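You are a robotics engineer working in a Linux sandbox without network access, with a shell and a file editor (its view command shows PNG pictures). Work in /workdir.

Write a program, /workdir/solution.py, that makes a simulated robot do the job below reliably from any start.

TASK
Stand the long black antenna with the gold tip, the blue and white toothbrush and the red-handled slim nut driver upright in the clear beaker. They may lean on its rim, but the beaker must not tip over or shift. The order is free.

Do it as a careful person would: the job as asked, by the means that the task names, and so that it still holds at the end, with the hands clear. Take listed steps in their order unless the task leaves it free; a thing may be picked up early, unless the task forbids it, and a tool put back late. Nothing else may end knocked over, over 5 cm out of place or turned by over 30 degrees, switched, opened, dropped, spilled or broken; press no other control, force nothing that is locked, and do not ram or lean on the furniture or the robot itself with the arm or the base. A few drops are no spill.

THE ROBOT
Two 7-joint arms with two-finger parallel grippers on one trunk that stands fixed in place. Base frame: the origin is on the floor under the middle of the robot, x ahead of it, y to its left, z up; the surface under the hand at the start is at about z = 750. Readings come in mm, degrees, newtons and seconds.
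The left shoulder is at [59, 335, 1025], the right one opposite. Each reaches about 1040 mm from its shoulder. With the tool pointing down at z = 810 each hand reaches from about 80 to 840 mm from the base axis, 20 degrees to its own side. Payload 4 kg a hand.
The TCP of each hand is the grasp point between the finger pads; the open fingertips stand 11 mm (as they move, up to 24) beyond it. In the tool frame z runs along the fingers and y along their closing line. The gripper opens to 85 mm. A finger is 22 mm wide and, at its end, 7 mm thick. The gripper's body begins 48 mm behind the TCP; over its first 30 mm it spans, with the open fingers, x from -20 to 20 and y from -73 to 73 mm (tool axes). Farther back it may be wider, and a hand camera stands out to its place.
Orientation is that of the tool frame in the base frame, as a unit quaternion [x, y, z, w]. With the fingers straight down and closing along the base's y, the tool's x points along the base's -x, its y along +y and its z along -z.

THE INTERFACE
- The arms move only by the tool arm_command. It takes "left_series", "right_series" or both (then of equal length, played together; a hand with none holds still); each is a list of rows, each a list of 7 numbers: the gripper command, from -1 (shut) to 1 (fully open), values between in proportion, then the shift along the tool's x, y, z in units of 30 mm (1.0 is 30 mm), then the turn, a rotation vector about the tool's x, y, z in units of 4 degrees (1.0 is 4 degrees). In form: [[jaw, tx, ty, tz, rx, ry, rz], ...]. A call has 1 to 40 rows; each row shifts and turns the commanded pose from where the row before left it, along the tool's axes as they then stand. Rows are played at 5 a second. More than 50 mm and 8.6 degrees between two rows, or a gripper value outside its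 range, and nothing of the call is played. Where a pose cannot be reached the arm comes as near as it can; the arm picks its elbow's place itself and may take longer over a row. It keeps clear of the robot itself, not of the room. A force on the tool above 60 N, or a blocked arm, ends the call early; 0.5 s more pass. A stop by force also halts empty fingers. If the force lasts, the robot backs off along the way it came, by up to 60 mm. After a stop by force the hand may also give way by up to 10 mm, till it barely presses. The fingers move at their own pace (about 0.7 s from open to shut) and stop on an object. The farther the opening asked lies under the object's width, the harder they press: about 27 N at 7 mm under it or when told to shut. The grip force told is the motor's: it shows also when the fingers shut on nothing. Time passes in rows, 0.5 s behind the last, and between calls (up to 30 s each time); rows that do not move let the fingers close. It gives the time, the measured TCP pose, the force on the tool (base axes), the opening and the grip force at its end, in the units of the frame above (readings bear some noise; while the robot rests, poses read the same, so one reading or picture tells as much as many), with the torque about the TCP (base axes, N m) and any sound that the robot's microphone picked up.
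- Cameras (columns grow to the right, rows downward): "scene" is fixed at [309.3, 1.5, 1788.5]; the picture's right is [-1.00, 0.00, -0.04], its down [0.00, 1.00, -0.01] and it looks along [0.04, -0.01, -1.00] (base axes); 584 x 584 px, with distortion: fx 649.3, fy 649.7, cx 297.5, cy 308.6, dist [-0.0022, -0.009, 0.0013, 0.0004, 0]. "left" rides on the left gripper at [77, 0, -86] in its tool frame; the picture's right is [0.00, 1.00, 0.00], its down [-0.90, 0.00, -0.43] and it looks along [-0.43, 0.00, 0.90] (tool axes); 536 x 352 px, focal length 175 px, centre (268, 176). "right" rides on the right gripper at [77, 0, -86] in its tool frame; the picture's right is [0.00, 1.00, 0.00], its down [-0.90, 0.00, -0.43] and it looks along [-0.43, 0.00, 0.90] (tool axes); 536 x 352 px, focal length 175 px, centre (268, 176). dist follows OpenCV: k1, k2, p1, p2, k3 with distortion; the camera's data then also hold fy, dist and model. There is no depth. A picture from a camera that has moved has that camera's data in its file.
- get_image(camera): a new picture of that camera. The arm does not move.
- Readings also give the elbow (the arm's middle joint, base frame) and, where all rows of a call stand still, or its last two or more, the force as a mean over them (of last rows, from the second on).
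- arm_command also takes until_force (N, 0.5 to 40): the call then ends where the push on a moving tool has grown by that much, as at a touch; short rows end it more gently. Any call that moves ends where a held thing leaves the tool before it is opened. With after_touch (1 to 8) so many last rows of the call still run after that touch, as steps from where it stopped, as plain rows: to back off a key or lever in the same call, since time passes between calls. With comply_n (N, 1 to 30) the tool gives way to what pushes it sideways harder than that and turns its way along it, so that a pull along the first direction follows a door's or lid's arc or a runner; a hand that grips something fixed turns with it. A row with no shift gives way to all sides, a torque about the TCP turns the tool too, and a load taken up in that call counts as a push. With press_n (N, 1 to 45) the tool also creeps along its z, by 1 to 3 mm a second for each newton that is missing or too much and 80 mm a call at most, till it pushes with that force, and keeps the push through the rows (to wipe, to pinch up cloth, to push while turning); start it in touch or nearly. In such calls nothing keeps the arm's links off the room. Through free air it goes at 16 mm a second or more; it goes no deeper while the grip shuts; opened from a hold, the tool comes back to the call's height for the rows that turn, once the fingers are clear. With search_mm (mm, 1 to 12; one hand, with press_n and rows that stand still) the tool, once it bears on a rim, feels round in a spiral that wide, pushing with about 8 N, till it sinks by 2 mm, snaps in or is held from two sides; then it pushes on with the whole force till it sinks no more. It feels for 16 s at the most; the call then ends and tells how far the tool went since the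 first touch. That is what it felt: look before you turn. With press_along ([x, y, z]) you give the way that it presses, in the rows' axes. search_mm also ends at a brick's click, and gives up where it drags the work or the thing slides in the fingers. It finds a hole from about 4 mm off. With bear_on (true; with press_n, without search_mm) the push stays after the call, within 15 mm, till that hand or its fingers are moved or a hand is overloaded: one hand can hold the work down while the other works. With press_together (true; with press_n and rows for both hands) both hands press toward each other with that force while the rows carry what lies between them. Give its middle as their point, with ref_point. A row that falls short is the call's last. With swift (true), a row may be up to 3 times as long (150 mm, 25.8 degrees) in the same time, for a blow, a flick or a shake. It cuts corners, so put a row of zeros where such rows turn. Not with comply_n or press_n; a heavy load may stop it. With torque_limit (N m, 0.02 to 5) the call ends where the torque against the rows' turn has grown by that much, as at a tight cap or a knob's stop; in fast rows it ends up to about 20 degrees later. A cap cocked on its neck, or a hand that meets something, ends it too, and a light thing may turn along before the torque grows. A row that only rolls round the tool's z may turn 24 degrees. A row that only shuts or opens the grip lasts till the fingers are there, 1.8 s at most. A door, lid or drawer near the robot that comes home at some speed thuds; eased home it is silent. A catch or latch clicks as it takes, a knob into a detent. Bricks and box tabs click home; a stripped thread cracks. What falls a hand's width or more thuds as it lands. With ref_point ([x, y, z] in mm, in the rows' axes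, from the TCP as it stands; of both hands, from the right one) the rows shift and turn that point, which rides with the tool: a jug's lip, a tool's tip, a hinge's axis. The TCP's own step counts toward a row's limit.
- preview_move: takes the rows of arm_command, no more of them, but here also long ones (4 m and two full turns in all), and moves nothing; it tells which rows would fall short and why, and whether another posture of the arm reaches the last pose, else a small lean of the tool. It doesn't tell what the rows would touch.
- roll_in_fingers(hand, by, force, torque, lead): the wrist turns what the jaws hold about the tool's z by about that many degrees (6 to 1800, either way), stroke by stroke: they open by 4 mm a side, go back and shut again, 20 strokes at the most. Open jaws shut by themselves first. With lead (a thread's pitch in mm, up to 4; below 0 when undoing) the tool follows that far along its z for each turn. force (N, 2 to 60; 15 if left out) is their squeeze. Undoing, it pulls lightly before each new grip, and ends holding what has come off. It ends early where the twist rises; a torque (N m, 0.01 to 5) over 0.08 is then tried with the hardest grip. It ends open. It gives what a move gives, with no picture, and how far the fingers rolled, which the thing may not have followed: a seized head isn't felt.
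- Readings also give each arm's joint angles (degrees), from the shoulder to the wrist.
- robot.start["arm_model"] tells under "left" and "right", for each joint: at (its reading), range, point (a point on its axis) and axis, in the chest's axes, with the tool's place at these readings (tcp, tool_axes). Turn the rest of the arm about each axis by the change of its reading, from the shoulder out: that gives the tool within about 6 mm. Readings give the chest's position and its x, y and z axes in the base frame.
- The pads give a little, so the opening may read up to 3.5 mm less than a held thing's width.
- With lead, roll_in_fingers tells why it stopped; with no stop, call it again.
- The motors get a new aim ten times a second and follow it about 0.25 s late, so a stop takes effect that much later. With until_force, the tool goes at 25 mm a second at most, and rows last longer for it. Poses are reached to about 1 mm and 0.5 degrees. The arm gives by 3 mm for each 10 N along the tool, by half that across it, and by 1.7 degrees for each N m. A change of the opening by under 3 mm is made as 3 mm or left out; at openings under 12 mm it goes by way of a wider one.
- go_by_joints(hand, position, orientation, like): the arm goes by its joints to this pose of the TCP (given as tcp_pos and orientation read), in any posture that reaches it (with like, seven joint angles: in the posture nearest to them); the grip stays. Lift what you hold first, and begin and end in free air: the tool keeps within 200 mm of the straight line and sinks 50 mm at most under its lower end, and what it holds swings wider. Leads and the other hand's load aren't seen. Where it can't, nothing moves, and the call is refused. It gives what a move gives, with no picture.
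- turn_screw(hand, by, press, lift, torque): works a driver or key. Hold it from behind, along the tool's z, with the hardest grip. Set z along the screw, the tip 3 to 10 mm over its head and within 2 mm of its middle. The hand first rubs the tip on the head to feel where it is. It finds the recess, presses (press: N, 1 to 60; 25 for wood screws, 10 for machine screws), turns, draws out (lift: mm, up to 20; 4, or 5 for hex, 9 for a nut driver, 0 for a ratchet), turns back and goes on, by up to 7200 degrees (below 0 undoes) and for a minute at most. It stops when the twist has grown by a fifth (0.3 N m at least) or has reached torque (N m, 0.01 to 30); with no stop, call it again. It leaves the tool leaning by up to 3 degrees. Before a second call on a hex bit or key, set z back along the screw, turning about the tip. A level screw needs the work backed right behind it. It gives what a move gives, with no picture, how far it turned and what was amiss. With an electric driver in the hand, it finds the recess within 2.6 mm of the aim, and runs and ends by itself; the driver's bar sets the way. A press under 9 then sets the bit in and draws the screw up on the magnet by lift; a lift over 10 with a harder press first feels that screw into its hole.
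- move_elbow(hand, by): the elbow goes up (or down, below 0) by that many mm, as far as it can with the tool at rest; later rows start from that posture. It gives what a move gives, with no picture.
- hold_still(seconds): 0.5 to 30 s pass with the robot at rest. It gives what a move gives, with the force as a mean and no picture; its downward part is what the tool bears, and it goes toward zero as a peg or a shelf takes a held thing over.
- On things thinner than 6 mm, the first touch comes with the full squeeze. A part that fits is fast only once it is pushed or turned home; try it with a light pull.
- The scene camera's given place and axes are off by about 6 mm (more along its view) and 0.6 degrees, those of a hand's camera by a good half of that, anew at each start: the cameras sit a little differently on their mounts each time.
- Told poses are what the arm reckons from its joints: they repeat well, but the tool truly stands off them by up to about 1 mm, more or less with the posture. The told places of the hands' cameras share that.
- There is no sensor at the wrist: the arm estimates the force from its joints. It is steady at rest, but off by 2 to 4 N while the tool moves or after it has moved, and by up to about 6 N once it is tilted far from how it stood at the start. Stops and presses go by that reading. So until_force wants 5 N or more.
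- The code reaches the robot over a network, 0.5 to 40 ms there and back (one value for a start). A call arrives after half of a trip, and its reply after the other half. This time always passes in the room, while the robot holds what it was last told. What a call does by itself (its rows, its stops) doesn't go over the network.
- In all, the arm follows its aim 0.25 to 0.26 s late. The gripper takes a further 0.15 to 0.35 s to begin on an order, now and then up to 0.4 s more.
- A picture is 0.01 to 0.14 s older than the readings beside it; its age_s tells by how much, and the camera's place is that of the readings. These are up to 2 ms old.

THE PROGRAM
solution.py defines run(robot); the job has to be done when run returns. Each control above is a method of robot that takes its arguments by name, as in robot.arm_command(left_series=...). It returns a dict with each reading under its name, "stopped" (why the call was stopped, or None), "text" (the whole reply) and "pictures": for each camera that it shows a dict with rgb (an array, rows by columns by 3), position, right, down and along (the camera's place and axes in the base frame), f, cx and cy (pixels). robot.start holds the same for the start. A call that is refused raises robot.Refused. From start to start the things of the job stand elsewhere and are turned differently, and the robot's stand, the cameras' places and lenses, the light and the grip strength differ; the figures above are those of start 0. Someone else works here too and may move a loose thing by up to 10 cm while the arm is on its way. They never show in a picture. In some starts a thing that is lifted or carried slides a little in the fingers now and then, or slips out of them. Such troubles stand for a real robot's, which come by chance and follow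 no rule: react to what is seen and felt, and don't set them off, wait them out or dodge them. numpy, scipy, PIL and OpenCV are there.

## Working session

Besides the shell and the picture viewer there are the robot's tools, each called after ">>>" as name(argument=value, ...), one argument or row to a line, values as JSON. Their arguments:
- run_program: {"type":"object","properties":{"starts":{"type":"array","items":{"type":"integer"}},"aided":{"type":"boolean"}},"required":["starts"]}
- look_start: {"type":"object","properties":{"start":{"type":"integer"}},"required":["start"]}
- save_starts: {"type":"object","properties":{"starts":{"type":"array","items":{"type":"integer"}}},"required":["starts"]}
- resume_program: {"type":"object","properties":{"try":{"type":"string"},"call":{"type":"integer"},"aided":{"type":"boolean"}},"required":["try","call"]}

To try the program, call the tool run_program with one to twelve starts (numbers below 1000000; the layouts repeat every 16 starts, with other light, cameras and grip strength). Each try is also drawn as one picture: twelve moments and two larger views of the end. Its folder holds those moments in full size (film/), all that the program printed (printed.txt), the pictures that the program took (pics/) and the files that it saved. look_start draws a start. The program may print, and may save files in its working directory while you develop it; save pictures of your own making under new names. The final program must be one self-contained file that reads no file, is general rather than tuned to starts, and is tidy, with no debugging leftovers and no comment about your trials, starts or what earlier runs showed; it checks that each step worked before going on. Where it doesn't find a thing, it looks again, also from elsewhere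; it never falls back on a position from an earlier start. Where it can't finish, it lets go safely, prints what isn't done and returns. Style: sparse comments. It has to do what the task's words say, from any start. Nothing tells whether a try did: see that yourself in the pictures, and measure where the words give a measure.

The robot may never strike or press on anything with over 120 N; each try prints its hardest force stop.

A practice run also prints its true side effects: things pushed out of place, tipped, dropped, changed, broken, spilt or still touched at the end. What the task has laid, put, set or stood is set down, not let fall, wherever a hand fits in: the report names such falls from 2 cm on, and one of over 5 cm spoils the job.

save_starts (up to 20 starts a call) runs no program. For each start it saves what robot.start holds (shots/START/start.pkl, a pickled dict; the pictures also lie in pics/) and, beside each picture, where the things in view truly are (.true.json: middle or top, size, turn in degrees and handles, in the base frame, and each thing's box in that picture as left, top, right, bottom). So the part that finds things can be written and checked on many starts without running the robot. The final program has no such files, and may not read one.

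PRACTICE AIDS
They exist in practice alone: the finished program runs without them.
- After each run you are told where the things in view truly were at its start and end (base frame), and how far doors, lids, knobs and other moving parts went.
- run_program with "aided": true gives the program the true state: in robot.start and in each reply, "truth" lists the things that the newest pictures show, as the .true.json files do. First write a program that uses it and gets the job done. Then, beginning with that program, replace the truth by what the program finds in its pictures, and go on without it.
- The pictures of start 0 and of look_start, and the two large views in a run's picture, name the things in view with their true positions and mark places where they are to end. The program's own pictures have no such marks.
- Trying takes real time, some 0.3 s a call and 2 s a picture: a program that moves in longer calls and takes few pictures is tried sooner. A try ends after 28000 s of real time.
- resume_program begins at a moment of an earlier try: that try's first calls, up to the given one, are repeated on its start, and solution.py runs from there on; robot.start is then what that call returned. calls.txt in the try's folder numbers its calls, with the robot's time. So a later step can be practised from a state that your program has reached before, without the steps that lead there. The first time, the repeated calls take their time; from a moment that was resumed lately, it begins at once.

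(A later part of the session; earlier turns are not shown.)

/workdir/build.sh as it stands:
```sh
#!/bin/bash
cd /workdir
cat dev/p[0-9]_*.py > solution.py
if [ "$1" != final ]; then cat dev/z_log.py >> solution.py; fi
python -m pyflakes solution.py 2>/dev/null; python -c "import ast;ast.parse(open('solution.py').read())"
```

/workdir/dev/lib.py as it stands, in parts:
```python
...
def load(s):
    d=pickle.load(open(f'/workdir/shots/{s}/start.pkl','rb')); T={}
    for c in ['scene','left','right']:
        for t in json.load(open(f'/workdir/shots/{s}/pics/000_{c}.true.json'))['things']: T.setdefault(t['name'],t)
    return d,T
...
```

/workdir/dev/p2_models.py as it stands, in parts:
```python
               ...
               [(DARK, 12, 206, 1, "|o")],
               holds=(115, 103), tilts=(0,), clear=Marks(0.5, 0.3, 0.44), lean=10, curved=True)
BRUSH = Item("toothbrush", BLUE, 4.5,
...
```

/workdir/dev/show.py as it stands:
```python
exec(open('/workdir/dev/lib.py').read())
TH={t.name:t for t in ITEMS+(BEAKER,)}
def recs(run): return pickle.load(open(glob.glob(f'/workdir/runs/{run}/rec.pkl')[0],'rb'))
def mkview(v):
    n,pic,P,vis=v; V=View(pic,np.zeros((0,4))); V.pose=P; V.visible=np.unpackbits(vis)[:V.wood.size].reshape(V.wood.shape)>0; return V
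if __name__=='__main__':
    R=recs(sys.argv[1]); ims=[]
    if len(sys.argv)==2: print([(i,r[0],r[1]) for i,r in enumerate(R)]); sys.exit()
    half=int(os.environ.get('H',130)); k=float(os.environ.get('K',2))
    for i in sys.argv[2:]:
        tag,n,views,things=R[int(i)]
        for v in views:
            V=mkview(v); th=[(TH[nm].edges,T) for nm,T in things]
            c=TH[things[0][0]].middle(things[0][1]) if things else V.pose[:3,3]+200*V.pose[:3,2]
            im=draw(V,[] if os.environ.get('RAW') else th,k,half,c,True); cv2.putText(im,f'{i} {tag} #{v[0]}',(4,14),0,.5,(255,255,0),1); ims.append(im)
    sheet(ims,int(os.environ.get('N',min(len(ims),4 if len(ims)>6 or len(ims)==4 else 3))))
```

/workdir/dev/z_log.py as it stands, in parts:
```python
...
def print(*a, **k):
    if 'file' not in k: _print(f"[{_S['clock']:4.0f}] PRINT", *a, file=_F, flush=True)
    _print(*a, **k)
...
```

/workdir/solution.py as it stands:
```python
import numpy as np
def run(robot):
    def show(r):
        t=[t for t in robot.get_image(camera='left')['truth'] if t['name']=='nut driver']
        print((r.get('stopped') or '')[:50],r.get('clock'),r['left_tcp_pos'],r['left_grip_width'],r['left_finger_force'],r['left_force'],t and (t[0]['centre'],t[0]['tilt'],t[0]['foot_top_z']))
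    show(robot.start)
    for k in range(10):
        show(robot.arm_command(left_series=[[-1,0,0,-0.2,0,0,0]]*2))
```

```bash
cd /workdir && ./build.sh; python - <<'EOF'
import pickle
F=pickle.load(open('/tmp/s6_0.pkl','rb'))+pickle.load(open('/tmp/s6_1.pkl','rb'))
for nm in ('nut driver','antenna','toothbrush'):
    for p in (True,False):
        G=sorted([f[2:] for f in F if f[:2]==(nm,p)],reverse=not p); print(nm,p,len(G),G[:5])
EOF
grep -A12 "pick toothbrush True" runs/019_start302/log.txt | cut -c1-190 | tail -8; grep -E "toothbrush" runs/019_start302/log.txt | tail -8 | cut -c1-190; for s in 300 303 209; do echo == $s; grep -B5 -A2 "STOP.*force" runs/019_start$s/log.txt | cut -c1-190; done; python dev/show.py 019_start302
```

```text
nut driver True 119 [(0.37, '17/211', 40), (0.39, '13/7', 38), (0.4, '13/11', 44), (0.4, '13/4', 33), (0.4, '15/112', 26)]
nut driver False 57 [(0.14, '17/209', 35), (0.13, '17/209', 71), (0.12, '17/209', 64), (0.12, '17/209', 49), (0.11, '17/209', 59)]
antenna True 88 [(0.52, '15/110', 33), (0.53, '15/104', 30), (0.66, '13/12', 25), (0.66, '13/4', 33), (0.67, '13/11', 35)]
antenna False 88 [(0.32, '15/104', 1), (0.31, '17/203', 11), (0.31, '13/4', 1), (0.3, '17/211', 11), (0.3, '16/123', 25)]
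toothbrush True 44 [(0.27, '17/213', 45), (0.29, '16/115', 29), (0.32, '17/203', 25), (0.34, '13/3', 29), (0.34, '17/207', 32)]
toothbrush False 132 [(0.18, '15/110', 15), (0.15, '17/214', 28), (0.15, '15/112', 18), (0.15, '15/102', 19), (0.15, '15/101', 21)]
[ 423] insertion near=True 2.7 foot[-3.7  3.7  6.8] lean14.4@135 (0.4s #190)
[ 426] fit_beaker check_hold [ 283.9 -243. ] q0.47 (0.0s #192)
[ 426] fit_held toothbrush wide=False q0.18 0.17 d[ 2.   0.  -0.4] r[-0.   0.8 -0. ] mid[ 261.4 -221.4  937.3] foot[ 271.  -228.8  843.1] lean7.3@142  (0.1s #192)
[ 426] fit_held toothbrush wide=True q0.18 0.17 d[ 2.   0.  -0.4] r[-0.   0.8 -0. ] mid[ 261.4 -221.4  937.3] foot[ 271.  -228.8  843.1] lean7.3@142  (0.4s #192)
[ 426] check_hold False beaker [ 281.9 -242.3] w10.1  (0.6s #192)
[ 426] lower False foot[-11.8  12.4  91.1] lean7.3@136 want foot[-3.7  3.7  6.8] lean14.4@135 F[1.4, 6.3, -0.1] (0.6s #192)
[ 452] fit_beaker check_beaker [ 282.7 -242.3] q0.48 (0.1s #208)
[ 452] fit_standing nut driver global=True q0.24 mid[ 276.6 -255.9  831.2] foot[ -2.3 -12.7   3.3] lean2.6@-165  (0.8s #208)
[ 426] fit_held toothbrush wide=True q0.18 0.17 d[ 2.   0.  -0.4] r[-0.   0.8 -0. ] mid[ 261.4 -221.4  937.3] foot[ 271.  -228.8  843.1] lean7.3@142  (0.4s #192)
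[ 495] fit_held toothbrush wide=False q0.43 0.37 d[ 2.3 -0.   1. ] r[ 0.1 -0.2  0. ] mid[ 332.4 -153.5  952.2] foot[ 337.6 -163.9  857.9] lean7.0@117  (0.0s #225)
[ 497] fit_held toothbrush wide=False q0.21 0.20 d[-0.7 -0.   0.5] r[ 0. -1.  0.] mid[ 268.2 -217.4  933.9] foot[ 273.  -228.8  839.7] lean7.5@113  (0.0s #227)
[ 497] fit_held toothbrush wide=True q0.21 0.20 d[-0.7 -0.   0.5] r[ 0. -1.  0.] mid[ 268.2 -217.4  933.9] foot[ 273.  -228.8  839.7] lean7.5@113  (0.4s #227)
[ 501] fit_held toothbrush wide=False q0.28 0.27 d[-1.   0.   0.9] r[ 0. -1.  0.] mid[ 271.4 -222.6  892.3] foot[ 276.2 -234.1  798.1] lean7.5@113  (0.1s #229)
[ 563] fit_standing toothbrush global=True q0.29 mid[ 268.8 -214.8  843.9] foot[-0.3  0.2  4. ] lean18.8@114  (0.9s #257)
[ 563] presence toothbrush True 0.50 q0.30 (2.3s #257)
      IN toothbrush foot[0.6 0.6 4.1] lean19.3@116 mid[ 268.4 -214.3  843.7]  lost=[] (11.7s #257)
== 300
[ 150] fit_held nut driver wide=False q0.51 0.50 d[-2.2  0.  -0.2] r[-0.   0.4 -0. ] mid[ 393.7 -235.1  916.6] foot[ 394.  -235.1  838.6] lean0.2@179  (0.0s #61)
[ 150] check_hold True beaker [ 388.3 -221.7] w5.6  (0.2s #61)
[ 154] fit_beaker check_hold [ 387.  -219.3] q0.48 (0.0s #63)
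[ 154] fit_held nut driver wide=False q0.51 0.49 d[-1.2 -0.   0.5] r[-0.   0.1 -0. ] mid[ 393.8 -234.9  876. ] foot[ 393.8 -234.7  798. ] lean0.1@-88  (0.0s #63)
[ 154] check_hold True beaker [ 388.3 -221.7] w5.6  (0.2s #63)
[ 161]   STOP 66 arm_command stopped in row 6 (right hand): the force on the tool changed by as much as  | None
[ 162] lower True foot[  4.1 -12.4   5.4] lean2.0@-71 want foot[  4.7 -12.9   6.3] lean2.0@-70 F[3.3, -3.9, -2.9] (0.5s #67)
[ 204] fit_beaker check_beaker [ 388.  -221.4] q0.47 (0.1s #88)
== 303
[ 391] fit_held toothbrush wide=True q0.29 0.26 d[-1.6 -0.   3.7] r[ 0.  -1.5  0. ] mid[300.4 -15.8 933.1] foot[302.3 -30.9 839.3] lean9.2@97  (0.4s #182)
[ 391] check_hold True beaker [307.6 -47.2] w8.8  (0.5s #182)
[ 395] fit_beaker check_hold [309.2 -46.5] q0.58 (0.0s #184)
[ 395] fit_held toothbrush wide=False q0.41 0.39 d[-1.3 -0.   0.1] r[0.1 0.7 0. ] mid[301.7 -23.6 891.9] foot[304.9 -35.  797.7] lean7.2@106  (0.0s #184)
[ 395] check_hold True beaker [307.6 -47.2] w8.8  (0.1s #184)
[ 403]   STOP 187 arm_command stopped in row 8 (left hand): the force on the tool changed by as much as w | None
[ 404] lower True foot[-1.1  3.8  5.1] lean16.0@105 want foot[-1.3  5.   6.9] lean15.6@105 F[1.4, -6.9, -0.1] (0.6s #188)
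[ 455] fit_beaker check_beaker [307.4 -46.8] q0.51 (0.1s #212)
== 209
[ 431] fit_held nut driver wide=False q0.53 0.51 d[0.  0.  0.2] r[ 0.  -0.9 -0. ] mid[402.4 -27.7 919.1] foot[401.7 -28.6 841.1] lean0.8@52  (0.0s #205)
[ 431] check_hold True beaker [412.6 -16. ] w5.6  (0.1s #205)
[ 435] fit_beaker check_hold [414.9 -16.1] q0.47 (0.0s #207)
[ 435] fit_held nut driver wide=False q0.49 0.48 d[-0.   0.   0.4] r[ 0.  -0.8  0. ] mid[403.4 -26.9 876.7] foot[403.4 -27.5 798.7] lean0.5@88  (0.1s #207)
[ 435] check_hold True beaker [412.6 -16. ] w5.6  (0.1s #207)
[ 442]   STOP 210 arm_command stopped in row 10 (left hand): the force on the tool changed by as much as  | None
[ 443] lower True foot[-8.5 -9.8  3.2] lean2.2@-126 want foot[ -8.8 -10.5   6.3] lean2.0@-130 F[-0.6, 1.1, 1.8] (0.3s #211)
[ 447] Traceback (most recent call last):
[(0, 'recog', 6), (1, 'survey', 18), (2, 'recog', 20), (3, 'recog', 23), (4, 'recog', 33), (5, 'recog', 43), (6, 'recog', 45), (7, 'recog', 47), (8, 'held', 64), (9, 'held', 66), (10, 'held', 66), (11, 'held', 68), (12, 'survey', 94), (13, 'recog', 98), (14, 'norecog', 100), (15, 'recog', 105), (16, 'recog', 108), (17, 'recog', 110), (18, 'recog', 112), (19, 'held', 130), (20, 'held', 132), (21, 'held', 135), (22, 'survey', 160), (23, 'recog', 167), (24, 'recog', 169), (25, 'recog', 171), (26, 'held', 190), (27, 'held', 192), (28, 'held', 192), (29, 'survey', 208), (30, 'held', 225), (31, 'held', 227), (32, 'held', 227), (33, 'held', 229), (34, 'survey', 257)]
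```

```bash
cd /workdir && sed -i 's/Marks(0.5, 0.3, 0.44)/Marks(0.5, 0.3, 0.42)/' dev/p2_models.py && ./build.sh && H=100 K=2 N=4 python dev/show.py 019_start302 26 27 30 31 34 29
```

```text
(no output)
```

View /workdir/pics/a.png

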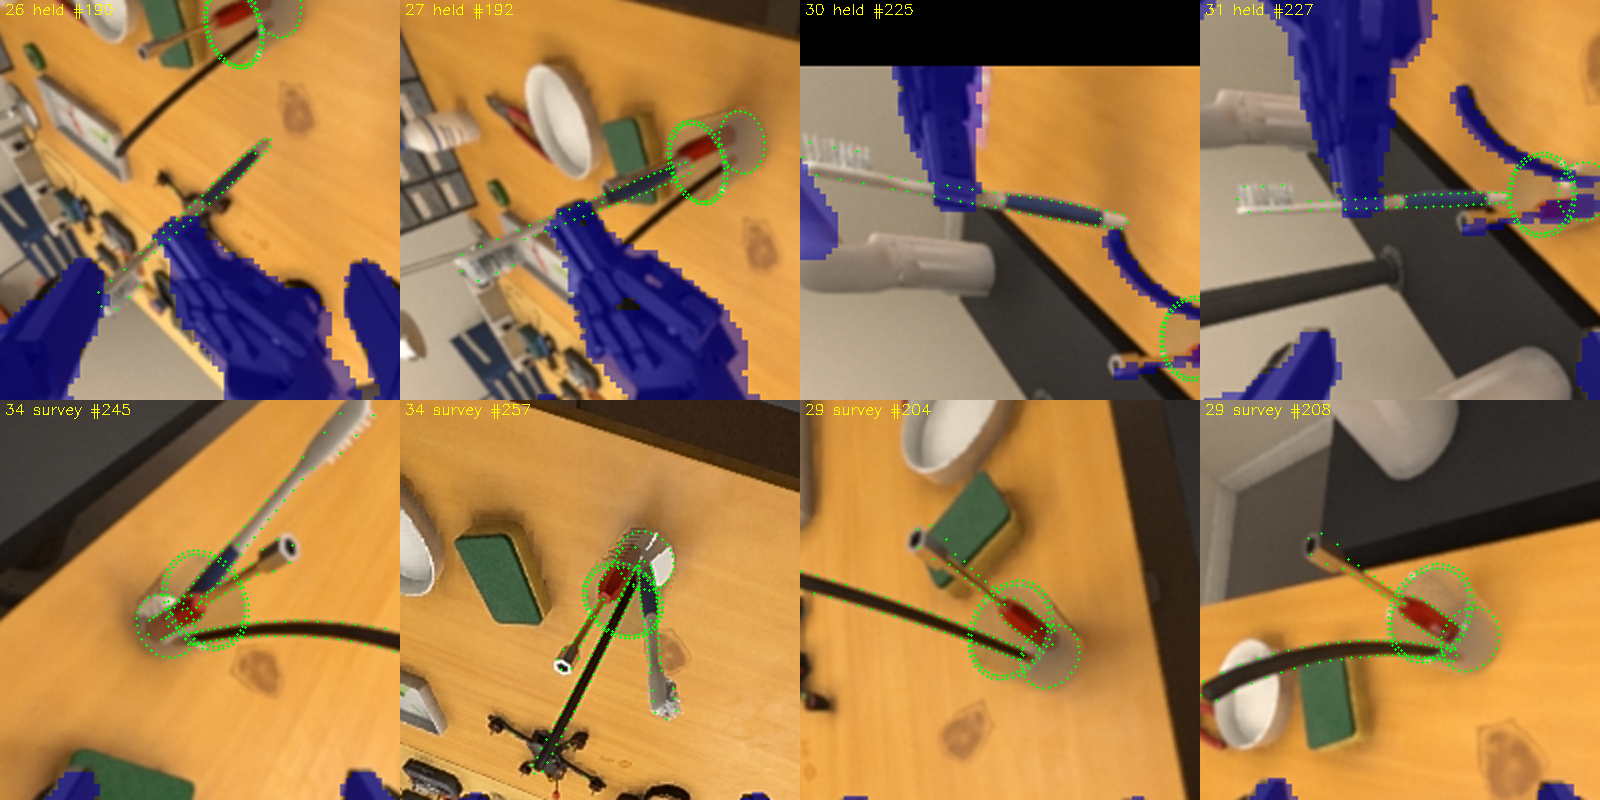

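```bash
cd /workdir && grep -c "find_beaker beaker" runs/01[2-9]_*/log.txt | grep -v ":1$"; grep -l "pick .* False" runs/01[2-9]_*/log.txt | wc -l; tail -qn1 runs/019_*/log.txt
```

```text
runs/018_start209/log.txt:0
23
[ 468] end calls 211 cpu 97
[ 447] end calls 213 cpu 96
[ 542] end calls 241 cpu 92
[ 451] end calls 209 cpu 80
[ 587] end calls 263 cpu 131
[ 479] end calls 218 cpu 87
```

>>> run_program(
  starts=[304,305,306,307,308,309,310,311,312,313,314,315],
)

```text
start 304: the program ran to its end; ended at 525 s after 225 calls; force stops 0; side effects: none; picture: runs/022_start304/film.png
truly, at the start (base frame, mm): toothbrush middle [336.0, 83.0, 758.0], turned -79.0 degrees; beaker middle [333.0, -63.0, 785.0], turned 81.0 degrees; nut driver middle [517.0, -124.0, 759.0], turned -83.0 degrees; long antenna middle [619.0, 91.0, 755.0], turned 97.0 degrees; front right bare motor middle [612.0, -284.0, 771.0], turned to -0.0 degrees (shut 0.0, open 360.0); third head strap link middle [670.0, -90.0, 762.0], turned to -0.0 degrees (shut -60.0, open 60.0); second head strap link middle [683.0, -119.0, 762.0], turned to -0.0 degrees (shut -60.0, open 60.0); first head strap link middle [709.0, -134.0, 762.0], turned to -0.0 degrees (shut -60.0, open 60.0); spiral cable wrap middle [708.0, -102.0, 756.0], turned 112.0 degrees; fifth head strap link middle [726.0, -57.0, 762.0], turned to -0.0 degrees (shut -60.0, open 60.0); rear right bare motor middle [754.0, -238.0, 771.0], turned to -0.0 degrees (shut 0.0, open 360.0); sixth head strap link middle [758.0, -62.0, 762.0], turned to -0.0 degrees (shut -60.0, open 60.0); bare quadcopter middle [715.0, -338.0, 780.0], turned -162.0 degrees; sponge middle [340.0, -380.0, 766.0]; seventh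 head strap link middle [788.0, -52.0, 761.0], turned to -0.0 degrees (shut -60.0, open 60.0); video goggles middle [829.0, -129.0, 783.0], turned -167.0 degrees
truly, at the end (base frame, mm): toothbrush middle [321.0, -35.0, 845.0], turned 115.0 degrees; beaker middle [333.0, -63.0, 785.0], turned 81.0 degrees; nut driver middle [330.0, -75.0, 831.0], turned -61.0 degrees; long antenna middle [378.0, -75.0, 854.0], turned 163.0 degrees; cleaning dish middle [340.0, -530.0, 763.0], turned 180.0 degrees; pliers middle [372.0, -680.0, 758.0], turned -100.0 degrees; dish cloth middle [399.0, 520.0, 751.0], its own corners [[534.0, 681.0, 751.0], [240.0, 654.0, 752.0], [262.0, 361.0, 751.0], [560.0, 383.0, 752.0]], 100% lying open; sponge middle [340.0, -380.0, 766.0]
truly, parts that move: front right bare motor turns from 0 (shut) to 360 (open) degrees: -0 at the start, -0 to -0 on the way, -0 at the end; third head strap link turns from -60 (shut) to 60 (open) degrees: -0 at the start, -0 to -0 on the way, -0 at the end; second head strap link turns from -60 (shut) to 60 (open) degrees: -0 at the start, -0 to -0 on the way, -0 at the end; first head strap link turns from -60 (shut) to 60 (open) degrees: -0 at the start, -0 to -0 on the way, -0 at the end; fifth head strap link turns from -60 (shut) to 60 (open) degrees: -0 at the start, -0 to -0 on the way, -0 at the end; rear right bare motor turns from 0 (shut) to 360 (open) degrees: -0 at the start, -0 to -0 on the way, -0 at the end; sixth head strap link turns from -60 (shut) to 60 (open) degrees: -0 at the start, -0 to -0 on the way, -0 at the end; seventh head strap link turns from -60 (shut) to 60 (open) degrees: -0 at the start, -0 to -0 on the way, -0 at the end
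All three stand in the beaker.

start 305: the program ran to its end; ended at 482 s after 219 calls; force stops 0; side effects: none; picture: runs/022_start305/film.png
truly, at the start (base frame, mm): toothbrush middle [503.0, -220.0, 758.0], turned -120.0 degrees; beaker middle [413.0, -16.0, 785.0], turned 115.0 degrees; nut driver middle [673.0, 69.0, 759.0], turned 97.0 degrees; long antenna middle [471.0, 285.0, 755.0], turned 9.0 degrees; front right bare motor middle [612.0, -284.0, 771.0], turned to -0.0 degrees (shut 0.0, open 360.0); third head strap link middle [670.0, -89.0, 762.0], turned to -0.0 degrees (shut -60.0, open 60.0); second head strap link middle [683.0, -118.0, 762.0], turned to -0.0 degrees (shut -60.0, open 60.0); sponge middle [340.0, -380.0, 766.0]; fourth head strap link middle [691.0, -63.0, 762.0], turned to -0.0 degrees (shut -60.0, open 60.0); first head strap link middle [709.0, -134.0, 762.0], turned to -0.0 degrees (shut -60.0, open 60.0); spiral cable wrap middle [708.0, -102.0, 756.0], turned 112.0 degrees; fifth head strap link middle [726.0, -57.0, 762.0], turned to -0.0 degrees (shut -60.0, open 60.0)
truly, at the end (base frame, mm): toothbrush middle [442.0, -21.0, 846.0], turned 15.0 degrees; beaker middle [413.0, -16.0, 785.0], turned 115.0 degrees; nut driver middle [406.0, -28.0, 831.0], turned -39.0 degrees; long antenna middle [459.0, -7.0, 854.0], turned -155.0 degrees; cleaning dish middle [340.0, -530.0, 763.0], turned -180.0 degrees; pliers middle [372.0, -680.0, 758.0], turned -100.0 degrees; dish cloth middle [399.0, 520.0, 751.0], its own corners [[533.0, 681.0, 751.0], [239.0, 654.0, 752.0], [262.0, 361.0, 751.0], [560.0, 384.0, 752.0]], 100% lying open; sponge middle [340.0, -380.0, 766.0]
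truly, parts that move: front right bare motor turns from 0 (shut) to 360 (open) degrees: -0 at the start, -0 to -0 on the way, -0 at the end; third head strap link turns from -60 (shut) to 60 (open) degrees: -0 at the start, -0 to -0 on the way, -0 at the end; second head strap link turns from -60 (shut) to 60 (open) degrees: -0 at the start, -0 to -0 on the way, -0 at the end; fourth head strap link turns from -60 (shut) to 60 (open) degrees: -0 at the start, -0 to -0 on the way, -0 at the end; first head strap link turns from -60 (shut) to 60 (open) degrees: -0 at the start, -0 to -0 on the way, -0 at the end; fifth head strap link turns from -60 (shut) to 60 (open) degrees: -0 at the start, -0 to -0 on the way, -0 at the end; sixth head strap link turns from -60 (shut) to 60 (open) degrees: -0 at the start, -0 to -0 on the way, -0 at the end; seventh head strap link turns from -60 (shut) to 60 (open) degrees: -0 at the start, -0 to -0 on the way, -0 at the end
All three stand in the beaker.

start 306: the program ran to its end; ended at 1540 s after 745 calls; force stops 0; side effects: cable wrap was pushed out of place; goggles was pushed out of place; head strap tail was pushed out of place; head strap was changed; head strap was changed; head strap was changed; picture: runs/022_start306/film.png
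truly, at the start (base frame, mm): toothbrush middle [402.0, 83.0, 758.0], turned 76.0 degrees; beaker middle [429.0, -93.0, 785.0], turned 153.0 degrees; nut driver middle [592.0, 25.0, 759.0], turned 64.0 degrees; long antenna middle [454.0, 268.0, 755.0], turned -161.0 degrees
truly, at the end (base frame, mm): toothbrush middle [403.0, -108.0, 833.0], turned -151.0 degrees; beaker middle [429.0, -93.0, 785.0], turned 153.0 degrees; nut driver middle [623.0, -50.0, 772.0], turned -12.0 degrees; long antenna middle [472.0, -104.0, 856.0], turned 166.0 degrees; cleaning dish middle [340.0, -530.0, 763.0], turned 180.0 degrees; pliers middle [372.0, -680.0, 758.0], turned -100.0 degrees; dish cloth middle [399.0, 520.0, 751.0], its own corners [[534.0, 681.0, 751.0], [240.0, 654.0, 752.0], [262.0, 361.0, 751.0], [560.0, 383.0, 752.0]], 100% lying open; sponge middle [340.0, -380.0, 766.0]
truly, parts that move: third head strap link turns from -60 (shut) to 60 (open) degrees: -0 at the start, -13.3 to 35.2 on the way, 35.2 at the end; second head strap link turns from -60 (shut) to 60 (open) degrees: -0 at the start, -0 to 9.5 on the way, 9.5 at the end; front right bare motor turns from 0 (shut) to 360 (open) degrees: -0 at the start, -0 to -0 on the way, -0 at the end; rear right bare motor turns from 0 (shut) to 360 (open) degrees: -0 at the start, -0 to -0 on the way, -0 at the end; eighth head strap link turns from -60 (shut) to 60 (open) degrees: -0 at the start, -60 to 10.2 on the way, -59.6 at the end; front left bare motor turns from 0 (shut) to 360 (open) degrees: 0 at the start, 0 to 0 on the way, 0 at the end; fourth head strap link turns from -60 (shut) to 60 (open) degrees: -0 at the start, -25 to 51.7 on the way, 51.7 at the end; first head strap link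 turns from -60 (shut) to 60 (open) degrees: -0 at the start, -37.7 to 16.5 on the way, -37.6 at the end
Setback: the nut driver is not in the fingers
Setback: the nut driver is not in the fingers
Setback: the nut driver is not in the fingers
Setback: the nut driver is not in the fingers
Setback: the right hand did not get down to the nut driver
Setback: the fingers landed on something beside the nut driver
Setback: the toothbrush is not in the fingers
Setback: the toothbrush is not in the fingers
Setback: the toothbrush is not in the fingers
Setback: the right hand did not get down to the nut driver
Setback: the left hand did not get down to the nut driver
Setback: the right hand did not get down to the nut driver
Setback: the right hand did not get down to the nut driver
Setback: the right hand did not get down to the nut driver
Not done, not seen standing in the beaker: nut driver

start 307: the program ran to its end; ended at 4486 s after 2172 calls; force stops 0; side effects: none; picture: runs/022_start307/film.png
truly, at the start (base frame, mm): toothbrush middle [609.0, -67.0, 758.0], turned 129.0 degrees; beaker middle [513.0, -434.0, 785.0], turned -4.0 degrees; nut driver middle [259.0, 22.0, 759.0], turned -83.0 degrees; long antenna middle [373.0, -132.0, 755.0], turned -22.0 degrees; sponge middle [340.0, -380.0, 766.0]; front right bare motor middle [612.0, -284.0, 771.0], turned to -0.0 degrees (shut 0.0, open 360.0); third head strap link middle [670.0, -89.0, 762.0], turned to -0.0 degrees (shut -60.0, open 60.0)
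truly, at the end (base frame, mm): toothbrush middle [478.0, -429.0, 829.0], turned -178.0 degrees; beaker middle [513.0, -434.0, 785.0], turned -4.0 degrees; nut driver middle [523.0, -446.0, 831.0], turned -108.0 degrees; long antenna middle [382.0, -357.0, 772.0], turned 50.0 degrees; cleaning dish middle [340.0, -530.0, 763.0], turned -180.0 degrees; pliers middle [372.0, -680.0, 758.0], turned -100.0 degrees; dish cloth middle [399.0, 520.0, 751.0], its own corners [[533.0, 681.0, 751.0], [239.0, 654.0, 752.0], [262.0, 361.0, 751.0], [560.0, 384.0, 752.0]], 100% lying open; sponge middle [344.0, -381.0, 766.0]
truly, parts that move: front right bare motor turns from 0 (shut) to 360 (open) degrees: -0 at the start, -0 to -0 on the way, -0 at the end; third head strap link turns from -60 (shut) to 60 (open) degrees: -0 at the start, -0 to -0 on the way, -0 at the end; front left bare motor turns from 0 (shut) to 360 (open) degrees: 0 at the start, 0 to 0 on the way, 0 at the end; rear right bare motor turns from 0 (shut) to 360 (open) degrees: -0 at the start, -0 to -0 on the way, -0 at the end; second head strap link turns from -60 (shut) to 60 (open) degrees: -0 at the start, -0 to -0 on the way, -0 at the end; rear left bare motor turns from 0 (shut) to 360 (open) degrees: 0 at the start, 0 to 0 on the way, 0 at the end; first head strap link turns from -60 (shut) to 60 (open) degrees: -0 at the start, -0 to -0 on the way, -0 at the end; fifth head strap link turns from -60 (shut) to 60 (open) degrees: -0 at the start, -0 to -0 on the way, -0 at the end
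Setback: the antenna is not in the fingers
Setback: the antenna is not in the fingers
Setback: the antenna was not found
Setback: the antenna was not found
Setback: the antenna was not found
Setback: the antenna was not found
Setback: the antenna was not found
Setback: the antenna was not found
Setback: the antenna was not found
Setback: the antenna was not found
Setback: the antenna was not found
Setback: the antenna was not found
Setback: the antenna was not found
Setback: the antenna was not found
Not done, not seen standing in the beaker: antenna

start 308: the program ran to its end; ended at 505 s after 229 calls; force stops 0; side effects: none; picture: runs/022_start308/film.png
truly, at the start (base frame, mm): toothbrush middle [606.0, -10.0, 758.0], turned -21.0 degrees; beaker middle [602.0, -115.0, 785.0], turned 134.0 degrees; nut driver middle [478.0, 239.0, 759.0], turned -109.0 degrees; long antenna middle [324.0, 289.0, 755.0], turned -166.0 degrees; dish cloth middle [399.0, 520.0, 751.0], its own corners [[534.0, 681.0, 751.0], [240.0, 654.0, 752.0], [262.0, 361.0, 751.0], [560.0, 383.0, 752.0]], 100% lying open
truly, at the end (base frame, mm): toothbrush middle [626.0, -136.0, 844.0], turned -36.0 degrees; beaker middle [602.0, -115.0, 785.0], turned 134.0 degrees; nut driver middle [597.0, -102.0, 831.0], turned 144.0 degrees; long antenna middle [558.0, -121.0, 855.0], turned 11.0 degrees; cleaning dish middle [340.0, -530.0, 763.0], turned 180.0 degrees; pliers middle [372.0, -680.0, 758.0], turned -100.0 degrees; dish cloth middle [399.0, 520.0, 751.0], its own corners [[534.0, 681.0, 751.0], [240.0, 654.0, 752.0], [262.0, 361.0, 751.0], [560.0, 383.0, 752.0]], 100% lying open; sponge middle [340.0, -380.0, 766.0]; lid middle [440.0, -900.0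, 893.0], turned 150.0 degrees; alcohol bottle middle [440.0, -900.0, 824.0], turned 150.0 degrees
truly, parts that move: third head strap link turns from -60 (shut) to 60 (open) degrees: -0 at the start, -0 to -0 on the way, -0 at the end; second head strap link turns from -60 (shut) to 60 (open) degrees: -0 at the start, -0 to -0 on the way, -0 at the end; fourth head strap link turns from -60 (shut) to 60 (open) degrees: -0 at the start, -0 to -0 on the way, -0 at the end; first head strap link turns from -60 (shut) to 60 (open) degrees: -0 at the start, -0 to -0 on the way, -0 at the end; fifth head strap link turns from -60 (shut) to 60 (open) degrees: -0 at the start, -0 to -0 on the way, -0 at the end; front right bare motor turns from 0 (shut) to 360 (open) degrees: -0 at the start, -0 to -0 on the way, -0 at the end; sixth head strap link turns from -60 (shut) to 60 (open) degrees: -0 at the start, -0 to -0 on the way, -0 at the end; seventh head strap link turns from -60 (shut) to 60 (open) degrees: -0 at the start, -0 to -0 on the way, -0 at the end
All three stand in the beaker.

start 309: the program ran to its end; ended at 436 s after 198 calls; force stops 0; side effects: none; picture: runs/022_start309/film.png
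truly, at the start (base frame, mm): toothbrush middle [591.0, 10.0, 758.0], turned -35.0 degrees; beaker middle [334.0, -245.0, 785.0], turned -29.0 degrees; nut driver middle [384.0, 29.0, 759.0], turned -45.0 degrees; long antenna middle [467.0, 199.0, 755.0], turned -16.0 degrees; sponge middle [340.0, -380.0, 766.0]; front right bare motor middle [612.0, -284.0, 771.0], turned to -0.0 degrees (shut 0.0, open 360.0)
truly, at the end (base frame, mm): toothbrush middle [322.0, -216.0, 844.0], turned 125.0 degrees; beaker middle [334.0, -245.0, 785.0], turned -29.0 degrees; nut driver middle [334.0, -257.0, 831.0], turned 115.0 degrees; long antenna middle [377.0, -259.0, 855.0], turned 146.0 degrees; cleaning dish middle [340.0, -530.0, 763.0], turned -180.0 degrees; pliers middle [372.0, -680.0, 758.0], turned -100.0 degrees; dish cloth middle [399.0, 520.0, 751.0], its own corners [[533.0, 681.0, 751.0], [239.0, 654.0, 752.0], [262.0, 361.0, 751.0], [560.0, 384.0, 752.0]], 100% lying open; sponge middle [340.0, -380.0, 766.0]
truly, parts that move: front right bare motor turns from 0 (shut) to 360 (open) degrees: -0 at the start, -0 to -0 on the way, -0 at the end; front left bare motor turns from 0 (shut) to 360 (open) degrees: 0 at the start, 0 to 0 on the way, 0 at the end; second head strap link turns from -60 (shut) to 60 (open) degrees: -0 at the start, -0 to -0 on the way, -0 at the end; third head strap link turns from -60 (shut) to 60 (open) degrees: -0 at the start, -0 to -0 on the way, -0 at the end; first head strap link turns from -60 (shut) to 60 (open) degrees: -0 at the start, -0 to -0 on the way, -0 at the end; rear right bare motor turns from 0 (shut) to 360 (open) degrees: -0 at the start, -0 to -0 on the way, -0 at the end; fourth head strap link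 turns from -60 (shut) to 60 (open) degrees: -0 at the start, -0 to -0 on the way, -0 at the end; rear left bare motor turns from 0 (shut) to 360 (open) degrees: 0 at the start, 0 to 0 on the way, 0 at the end
All three stand in the beaker.

start 310: the program ran to its end; ended at 597 s after 263 calls; force stops 0; side effects: none; picture: runs/022_start310/film.png
truly, at the start (base frame, mm): toothbrush middle [554.0, 119.0, 758.0], turned 13.0 degrees; beaker middle [588.0, -127.0, 785.0], turned -15.0 degrees; nut driver middle [524.0, -23.0, 759.0], turned -163.0 degrees; long antenna middle [605.0, 256.0, 755.0], turned 32.0 degrees; dish cloth middle [449.0, 520.0, 751.0], its own corners [[584.0, 681.0, 751.0], [290.0, 654.0, 752.0], [312.0, 361.0, 751.0], [610.0, 383.0, 752.0]], 100% lying open; front right bare motor middle [662.0, -284.0, 771.0], turned to -0.0 degrees (shut 0.0, open 360.0); third head strap link middle [720.0, -90.0, 762.0], turned to -0.0 degrees (shut -60.0, open 60.0); sponge middle [390.0, -380.0, 766.0]; second head strap link middle [733.0, -119.0, 762.0], turned to -0.0 degrees (shut -60.0, open 60.0)
truly, at the end (base frame, mm): toothbrush middle [558.0, -114.0, 843.0], turned 151.0 degrees; beaker middle [588.0, -127.0, 785.0], turned -16.0 degrees; nut driver middle [595.0, -142.0, 831.0], turned 88.0 degrees; long antenna middle [630.0, -106.0, 854.0], turned -155.0 degrees; cleaning dish middle [390.0, -530.0, 763.0], turned 180.0 degrees; pliers middle [422.0, -680.0, 758.0], turned -100.0 degrees; dish cloth middle [449.0, 520.0, 751.0], its own corners [[584.0, 681.0, 751.0], [290.0, 654.0, 752.0], [312.0, 361.0, 751.0], [610.0, 383.0, 752.0]], 100% lying open; sponge middle [390.0, -380.0, 766.0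]
truly, parts that move: front right bare motor turns from 0 (shut) to 360 (open) degrees: -0 at the start, -0 to -0 on the way, -0 at the end; third head strap link turns from -60 (shut) to 60 (open) degrees: -0 at the start, -0 to -0 on the way, -0 at the end; second head strap link turns from -60 (shut) to 60 (open) degrees: -0 at the start, -0 to -0 on the way, -0 at the end; first head strap link turns from -60 (shut) to 60 (open) degrees: -0 at the start, -0 to -0 on the way, -0 at the end; fourth head strap link turns from -60 (shut) to 60 (open) degrees: -0 at the start, -0 to -0 on the way, -0 at the end; rear right bare motor turns from 0 (shut) to 360 (open) degrees: -0 at the start, -0 to -0 on the way, -0 at the end; fifth head strap link turns from -60 (shut) to 60 (open) degrees: -0 at the start, -0 to -0 on the way, -0 at the end; sixth head strap link turns from -60 (shut) to 60 (open) degrees: -0 at the start, -0 to -0 on the way, -0 at the end
All three stand in the beaker.

start 311: the program ran to its end; ended at 473 s after 217 calls; force stops 0; side effects: brush is still touched; picture: runs/022_start311/film.png
truly, at the start (base frame, mm): toothbrush middle [526.0, -181.0, 758.0], turned -82.0 degrees; beaker middle [344.0, -146.0, 785.0], turned 105.0 degrees; nut driver middle [349.0, -59.0, 759.0], turned -5.0 degrees; long antenna middle [544.0, 218.0, 755.0], turned 59.0 degrees; sponge middle [340.0, -380.0, 766.0]; fourth head strap link middle [691.0, -64.0, 762.0], turned to -0.0 degrees (shut -60.0, open 60.0); third head strap link middle [670.0, -90.0, 762.0], turned to -0.0 degrees (shut -60.0, open 60.0); fifth head strap link middle [726.0, -57.0, 762.0], turned to -0.0 degrees (shut -60.0, open 60.0); front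 right bare motor middle [612.0, -284.0, 771.0], turned to -0.0 degrees (shut 0.0, open 360.0); second head strap link middle [683.0, -119.0, 762.0], turned to -0.0 degrees (shut -60.0, open 60.0); sixth head strap link middle [758.0, -62.0, 762.0], turned to -0.0 degrees (shut -60.0, open 60.0); spiral cable wrap middle [708.0, -102.0, 756.0], turned 112.0 degrees; seventh head strap link middle [788.0, -52.0, 761.0], turned to -0.0 degrees (shut -60.0, open 60.0); drawstring bag middle [852.0, 224.0, 752.0], its own corners [[979.0, 370.0, 758.0], [769.0, 401.0, 754.0], [729.0, 92.0, 756.0], [940.0, 70.0, 751.0]], 98% lying open; first head strap link middle [709.0, -134.0, 762.0], turned to -0.0 degrees (shut -60.0, open 60.0); eighth head strap link middle [822.0, -21.0, 762.0], turned to -0.0 degrees (shut -60.0, open 60.0)
truly, at the end (base frame, mm): toothbrush middle [276.0, 585.0, 1039.0], turned 31.0 degrees; beaker middle [314.0, -178.0, 785.0], turned 75.0 degrees; nut driver middle [313.0, -160.0, 831.0], turned 73.0 degrees; long antenna middle [350.0, -142.0, 831.0], turned -127.0 degrees; cleaning dish middle [340.0, -530.0, 763.0], turned 180.0 degrees; pliers middle [372.0, -680.0, 758.0], turned -100.0 degrees; dish cloth middle [399.0, 520.0, 751.0], its own corners [[534.0, 681.0, 751.0], [240.0, 654.0, 752.0], [262.0, 361.0, 751.0], [560.0, 383.0, 752.0]], 100% lying open; sponge middle [340.0, -380.0, 766.0]
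truly, parts that move: fourth head strap link turns from -60 (shut) to 60 (open) degrees: -0 at the start, -0 to -0 on the way, -0 at the end; third head strap link turns from -60 (shut) to 60 (open) degrees: -0 at the start, -0 to -0 on the way, -0 at the end; fifth head strap link turns from -60 (shut) to 60 (open) degrees: -0 at the start, -0 to -0 on the way, -0 at the end; front right bare motor turns from 0 (shut) to 360 (open) degrees: -0 at the start, -0 to -0 on the way, -0 at the end; second head strap link turns from -60 (shut) to 60 (open) degrees: -0 at the start, -0 to -0 on the way, -0 at the end; sixth head strap link turns from -60 (shut) to 60 (open) degrees: -0 at the start, -0 to -0 on the way, -0 at the end; seventh head strap link turns from -60 (shut) to 60 (open) degrees: -0 at the start, -0 to -0 on the way, -0 at the end; first head strap link turns from -60 (shut) to 60 (open) degrees: -0 at the start, -0 to -0 on the way, -0 at the end
Setback: no way into the beaker for the toothbrush
Setback: no way to lay the toothbrush down
Setback: no way to lay the toothbrush down
Setback: no way to lay the toothbrush down
Setback: no way to lay the toothbrush down
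Setback: no way to lay the toothbrush down
Setback: no way to lay the toothbrush down
Setback: no way to lay the toothbrush down
Setback: no way to lay the toothbrush down
Setback: no way to lay the toothbrush down
Setback: no way to lay the toothbrush down
Setback: no way to lay the toothbrush down
Setback: no way to lay the toothbrush down
Not done, not seen standing in the beaker: toothbrush

start 312: the program ran to its end; ended at 483 s after 221 calls; force stops 0; side effects: none; picture: runs/022_start312/film.png
truly, at the start (base frame, mm): toothbrush middle [515.0, -112.0, 758.0], turned 158.0 degrees; beaker middle [665.0, -174.0, 785.0], turned 80.0 degrees; nut driver middle [660.0, 100.0, 759.0], turned 61.0 degrees; long antenna middle [719.0, 336.0, 755.0], turned -84.0 degrees; dish cloth middle [449.0, 470.0, 751.0], its own corners [[584.0, 631.0, 751.0], [290.0, 604.0, 752.0], [312.0, 311.0, 751.0], [610.0, 333.0, 752.0]], 100% lying open; sponge middle [390.0, -430.0, 766.0]; front right bare motor middle [662.0, -334.0, 771.0], turned to -0.0 degrees (shut 0.0, open 360.0); third head strap link middle [720.0, -140.0, 762.0], turned to -0.0 degrees (shut -60.0, open 60.0)
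truly, at the end (base frame, mm): toothbrush middle [630.0, -165.0, 840.0], turned 171.0 degrees; beaker middle [665.0, -174.0, 785.0], turned 80.0 degrees; nut driver middle [672.0, -187.0, 831.0], turned 159.0 degrees; long antenna middle [704.0, -148.0, 853.0], turned -141.0 degrees; cleaning dish middle [390.0, -580.0, 763.0], turned 180.0 degrees; sponge middle [390.0, -430.0, 766.0]; pliers middle [422.0, -730.0, 758.0], turned -100.0 degrees; dish cloth middle [449.0, 470.0, 751.0], its own corners [[584.0, 631.0, 751.0], [290.0, 604.0, 752.0], [312.0, 311.0, 751.0], [610.0, 333.0, 752.0]], 100% lying open
truly, parts that move: front right bare motor turns from 0 (shut) to 360 (open) degrees: -0 at the start, -0 to -0 on the way, -0 at the end; third head strap link turns from -60 (shut) to 60 (open) degrees: -0 at the start, -0 to -0 on the way, -0 at the end; second head strap link turns from -60 (shut) to 60 (open) degrees: -0 at the start, -0 to -0 on the way, -0 at the end; first head strap link turns from -60 (shut) to 60 (open) degrees: -0 at the start, -0 to -0 on the way, -0 at the end; fourth head strap link turns from -60 (shut) to 60 (open) degrees: -0 at the start, -0 to -0 on the way, -0 at the end; fifth head strap link turns from -60 (shut) to 60 (open) degrees: -0 at the start, -0 to -0 on the way, -0 at the end; rear right bare motor turns from 0 (shut) to 360 (open) degrees: -0 at the start, -0 to -0 on the way, -0 at the end; sixth head strap link turns from -60 (shut) to 60 (open) degrees: -0 at the start, -0 to -0 on the way, -0 at the end
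All three stand in the beaker.

start 313: the program ran to its end; ended at 572 s after 271 calls; force stops 0; side effects: none; picture: runs/022_start313/film.png
truly, at the start (base frame, mm): toothbrush middle [495.0, 25.0, 758.0], turned -79.0 degrees; beaker middle [432.0, -197.0, 785.0], turned -121.0 degrees; nut driver middle [262.0, 313.0, 759.0], turned -111.0 degrees; long antenna middle [483.0, 258.0, 755.0], turned 24.0 degrees; dish cloth middle [399.0, 570.0, 751.0], its own corners [[534.0, 731.0, 751.0], [240.0, 704.0, 752.0], [262.0, 411.0, 751.0], [560.0, 433.0, 752.0]], 100% lying open; front right bare motor middle [612.0, -234.0, 771.0], turned to -0.0 degrees (shut 0.0, open 360.0); third head strap link middle [670.0, -40.0, 762.0], turned to -0.0 degrees (shut -60.0, open 60.0); second head strap link middle [683.0, -69.0, 762.0], turned to -0.0 degrees (shut -60.0, open 60.0); sponge middle [340.0, -330.0, 766.0]; fourth head strap link middle [691.0, -14.0, 762.0], turned to -0.0 degrees (shut -60.0, open 60.0); first head strap link middle [709.0, -84.0, 762.0], turned to -0.0 degrees (shut -60.0, open 60.0); spiral cable wrap middle [708.0, -52.0, 756.0], turned 112.0 degrees
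truly, at the end (base frame, mm): toothbrush middle [406.0, -173.0, 840.0], turned 154.0 degrees; beaker middle [432.0, -197.0, 785.0], turned -121.0 degrees; nut driver middle [436.0, -209.0, 831.0], turned 15.0 degrees; long antenna middle [477.0, -190.0, 855.0], turned -163.0 degrees; pliers middle [372.0, -630.0, 758.0], turned -100.0 degrees; cleaning dish middle [340.0, -480.0, 763.0], turned 180.0 degrees; dish cloth middle [399.0, 570.0, 751.0], its own corners [[534.0, 731.0, 751.0], [240.0, 704.0, 752.0], [262.0, 411.0, 751.0], [560.0, 433.0, 752.0]], 100% lying open; lid middle [440.0, -850.0, 893.0], turned 150.0 degrees; alcohol bottle middle [440.0, -850.0, 824.0], turned 150.0 degrees; sponge middle [340.0, -330.0, 766.0]
truly, parts that move: front right bare motor turns from 0 (shut) to 360 (open) degrees: -0 at the start, -0 to -0 on the way, -0 at the end; third head strap link turns from -60 (shut) to 60 (open) degrees: -0 at the start, -0 to -0 on the way, -0 at the end; second head strap link turns from -60 (shut) to 60 (open) degrees: -0 at the start, -0 to -0 on the way, -0 at the end; fourth head strap link turns from -60 (shut) to 60 (open) degrees: -0 at the start, -0 to -0 on the way, -0 at the end; first head strap link turns from -60 (shut) to 60 (open) degrees: -0 at the start, -0 to -0 on the way, -0 at the end; front left bare motor turns from 0 (shut) to 360 (open) degrees: 0 at the start, 0 to 0 on the way, 0 at the end; rear right bare motor turns from 0 (shut) to 360 (open) degrees: -0 at the start, -0 to -0 on the way, -0 at the end; rear left bare motor turns from 0 (shut) to 360 (open) degrees: 0 at the start, 0 to 0 on the way, 0 at the end
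Setback: the nut driver is not in the fingers
All three stand in the beaker.

start 314: the program ran to its end; ended at 840 s after 397 calls; force stops 0; side effects: none; picture: runs/022_start314/film.png
truly, at the start (base frame, mm): toothbrush middle [529.0, 109.0, 758.0], turned 83.0 degrees; beaker middle [421.0, -62.0, 785.0], turned 50.0 degrees; nut driver middle [396.0, 260.0, 759.0], turned -95.0 degrees; long antenna middle [306.0, 175.0, 755.0], turned -84.0 degrees; dish cloth middle [399.0, 520.0, 751.0], its own corners [[534.0, 681.0, 751.0], [240.0, 654.0, 752.0], [262.0, 361.0, 751.0], [560.0, 383.0, 752.0]], 100% lying open; third head strap link middle [670.0, -90.0, 762.0], turned to -0.0 degrees (shut -60.0, open 60.0)
truly, at the end (base frame, mm): toothbrush middle [457.0, -54.0, 836.0], turned 17.0 degrees; beaker middle [421.0, -62.0, 785.0], turned 50.0 degrees; nut driver middle [412.0, -49.0, 831.0], turned 172.0 degrees; long antenna middle [388.0, -93.0, 855.0], turned 56.0 degrees; cleaning dish middle [340.0, -530.0, 763.0], turned 180.0 degrees; pliers middle [372.0, -680.0, 758.0], turned -100.0 degrees; dish cloth middle [399.0, 520.0, 751.0], its own corners [[534.0, 681.0, 751.0], [240.0, 654.0, 752.0], [262.0, 361.0, 751.0], [560.0, 383.0, 752.0]], 100% lying open; sponge middle [340.0, -380.0, 766.0]
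truly, parts that move: third head strap link turns from -60 (shut) to 60 (open) degrees: -0 at the start, -0 to -0 on the way, -0 at the end; second head strap link turns from -60 (shut) to 60 (open) degrees: -0 at the start, -0 to -0 on the way, -0 at the end; fourth head strap link turns from -60 (shut) to 60 (open) degrees: -0 at the start, -0 to -0 on the way, -0 at the end; first head strap link turns from -60 (shut) to 60 (open) degrees: -0 at the start, -0 to -0 on the way, -0 at the end; front right bare motor turns from 0 (shut) to 360 (open) degrees: -0 at the start, -0 to -0 on the way, -0 at the end; fifth head strap link turns from -60 (shut) to 60 (open) degrees: -0 at the start, -0 to -0 on the way, -0 at the end; sixth head strap link turns from -60 (shut) to 60 (open) degrees: -0 at the start, -0 to -0 on the way, -0 at the end; seventh head strap link turns from -60 (shut) to 60 (open) degrees: -0 at the start, -0 to -0 on the way, -0 at the end
Setback: the toothbrush is not in the fingers
Setback: the toothbrush is not in the fingers
Setback: the toothbrush is not in the fingers
All three stand in the beaker.

start 315: the program ran to its end; ended at 513 s after 229 calls; force stops 0; side effects: none; picture: runs/022_start315/film.png
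truly, at the start (base frame, mm): toothbrush middle [317.0, 36.0, 758.0], turned 92.0 degrees; beaker middle [517.0, -248.0, 785.0], turned 3.0 degrees; nut driver middle [446.0, 210.0, 759.0], turned -121.0 degrees; long antenna middle [511.0, -2.0, 755.0], turned -132.0 degrees; front right bare motor middle [662.0, -334.0, 771.0], turned to -0.0 degrees (shut 0.0, open 360.0); sponge middle [390.0, -430.0, 766.0]; dish cloth middle [449.0, 470.0, 751.0], its own corners [[584.0, 631.0, 751.0], [290.0, 604.0, 752.0], [312.0, 311.0, 751.0], [610.0, 333.0, 752.0]], 100% lying open; third head strap link middle [720.0, -140.0, 762.0], turned to -0.0 degrees (shut -60.0, open 60.0); second head strap link middle [733.0, -169.0, 762.0], turned to -0.0 degrees (shut -60.0, open 60.0); first head strap link middle [759.0, -184.0, 762.0], turned to -0.0 degrees (shut -60.0, open 60.0); fourth head strap link middle [741.0, -114.0, 762.0], turned to -0.0 degrees (shut -60.0, open 60.0); spiral cable wrap middle [758.0, -152.0, 756.0], turned 112.0 degrees; bare quadcopter middle [765.0, -388.0, 780.0], turned -162.0 degrees; rear right bare motor middle [804.0, -288.0, 771.0], turned to -0.0 degrees (shut 0.0, open 360.0)
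truly, at the end (base frame, mm): toothbrush middle [484.0, -232.0, 841.0], turned 155.0 degrees; beaker middle [517.0, -248.0, 785.0], turned 3.0 degrees; nut driver middle [523.0, -261.0, 831.0], turned 25.0 degrees; long antenna middle [550.0, -217.0, 855.0], turned -122.0 degrees; cleaning dish middle [390.0, -580.0, 763.0], turned 180.0 degrees; sponge middle [390.0, -430.0, 766.0]; pliers middle [422.0, -730.0, 758.0], turned -100.0 degrees; dish cloth middle [449.0, 470.0, 751.0], its own corners [[584.0, 631.0, 751.0], [290.0, 604.0, 752.0], [312.0, 311.0, 751.0], [610.0, 333.0, 752.0]], 100% lying open
truly, parts that move: front right bare motor turns from 0 (shut) to 360 (open) degrees: -0 at the start, -0 to -0 on the way, -0 at the end; third head strap link turns from -60 (shut) to 60 (open) degrees: -0 at the start, -0 to -0 on the way, -0 at the end; second head strap link turns from -60 (shut) to 60 (open) degrees: -0 at the start, -0 to -0 on the way, -0 at the end; first head strap link turns from -60 (shut) to 60 (open) degrees: -0 at the start, -0 to -0 on the way, -0 at the end; fourth head strap link turns from -60 (shut) to 60 (open) degrees: -0 at the start, -0 to -0 on the way, -0 at the end; rear right bare motor turns from 0 (shut) to 360 (open) degrees: -0 at the start, -0 to -0 on the way, -0 at the end; fifth head strap link turns from -60 (shut) to 60 (open) degrees: -0 at the start, -0 to -0 on the way, -0 at the end; front left bare motor turns from 0 (shut) to 360 (open) degrees: 0 at the start, 0 to 0 on the way, 0 at the end
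All three stand in the beaker.
```

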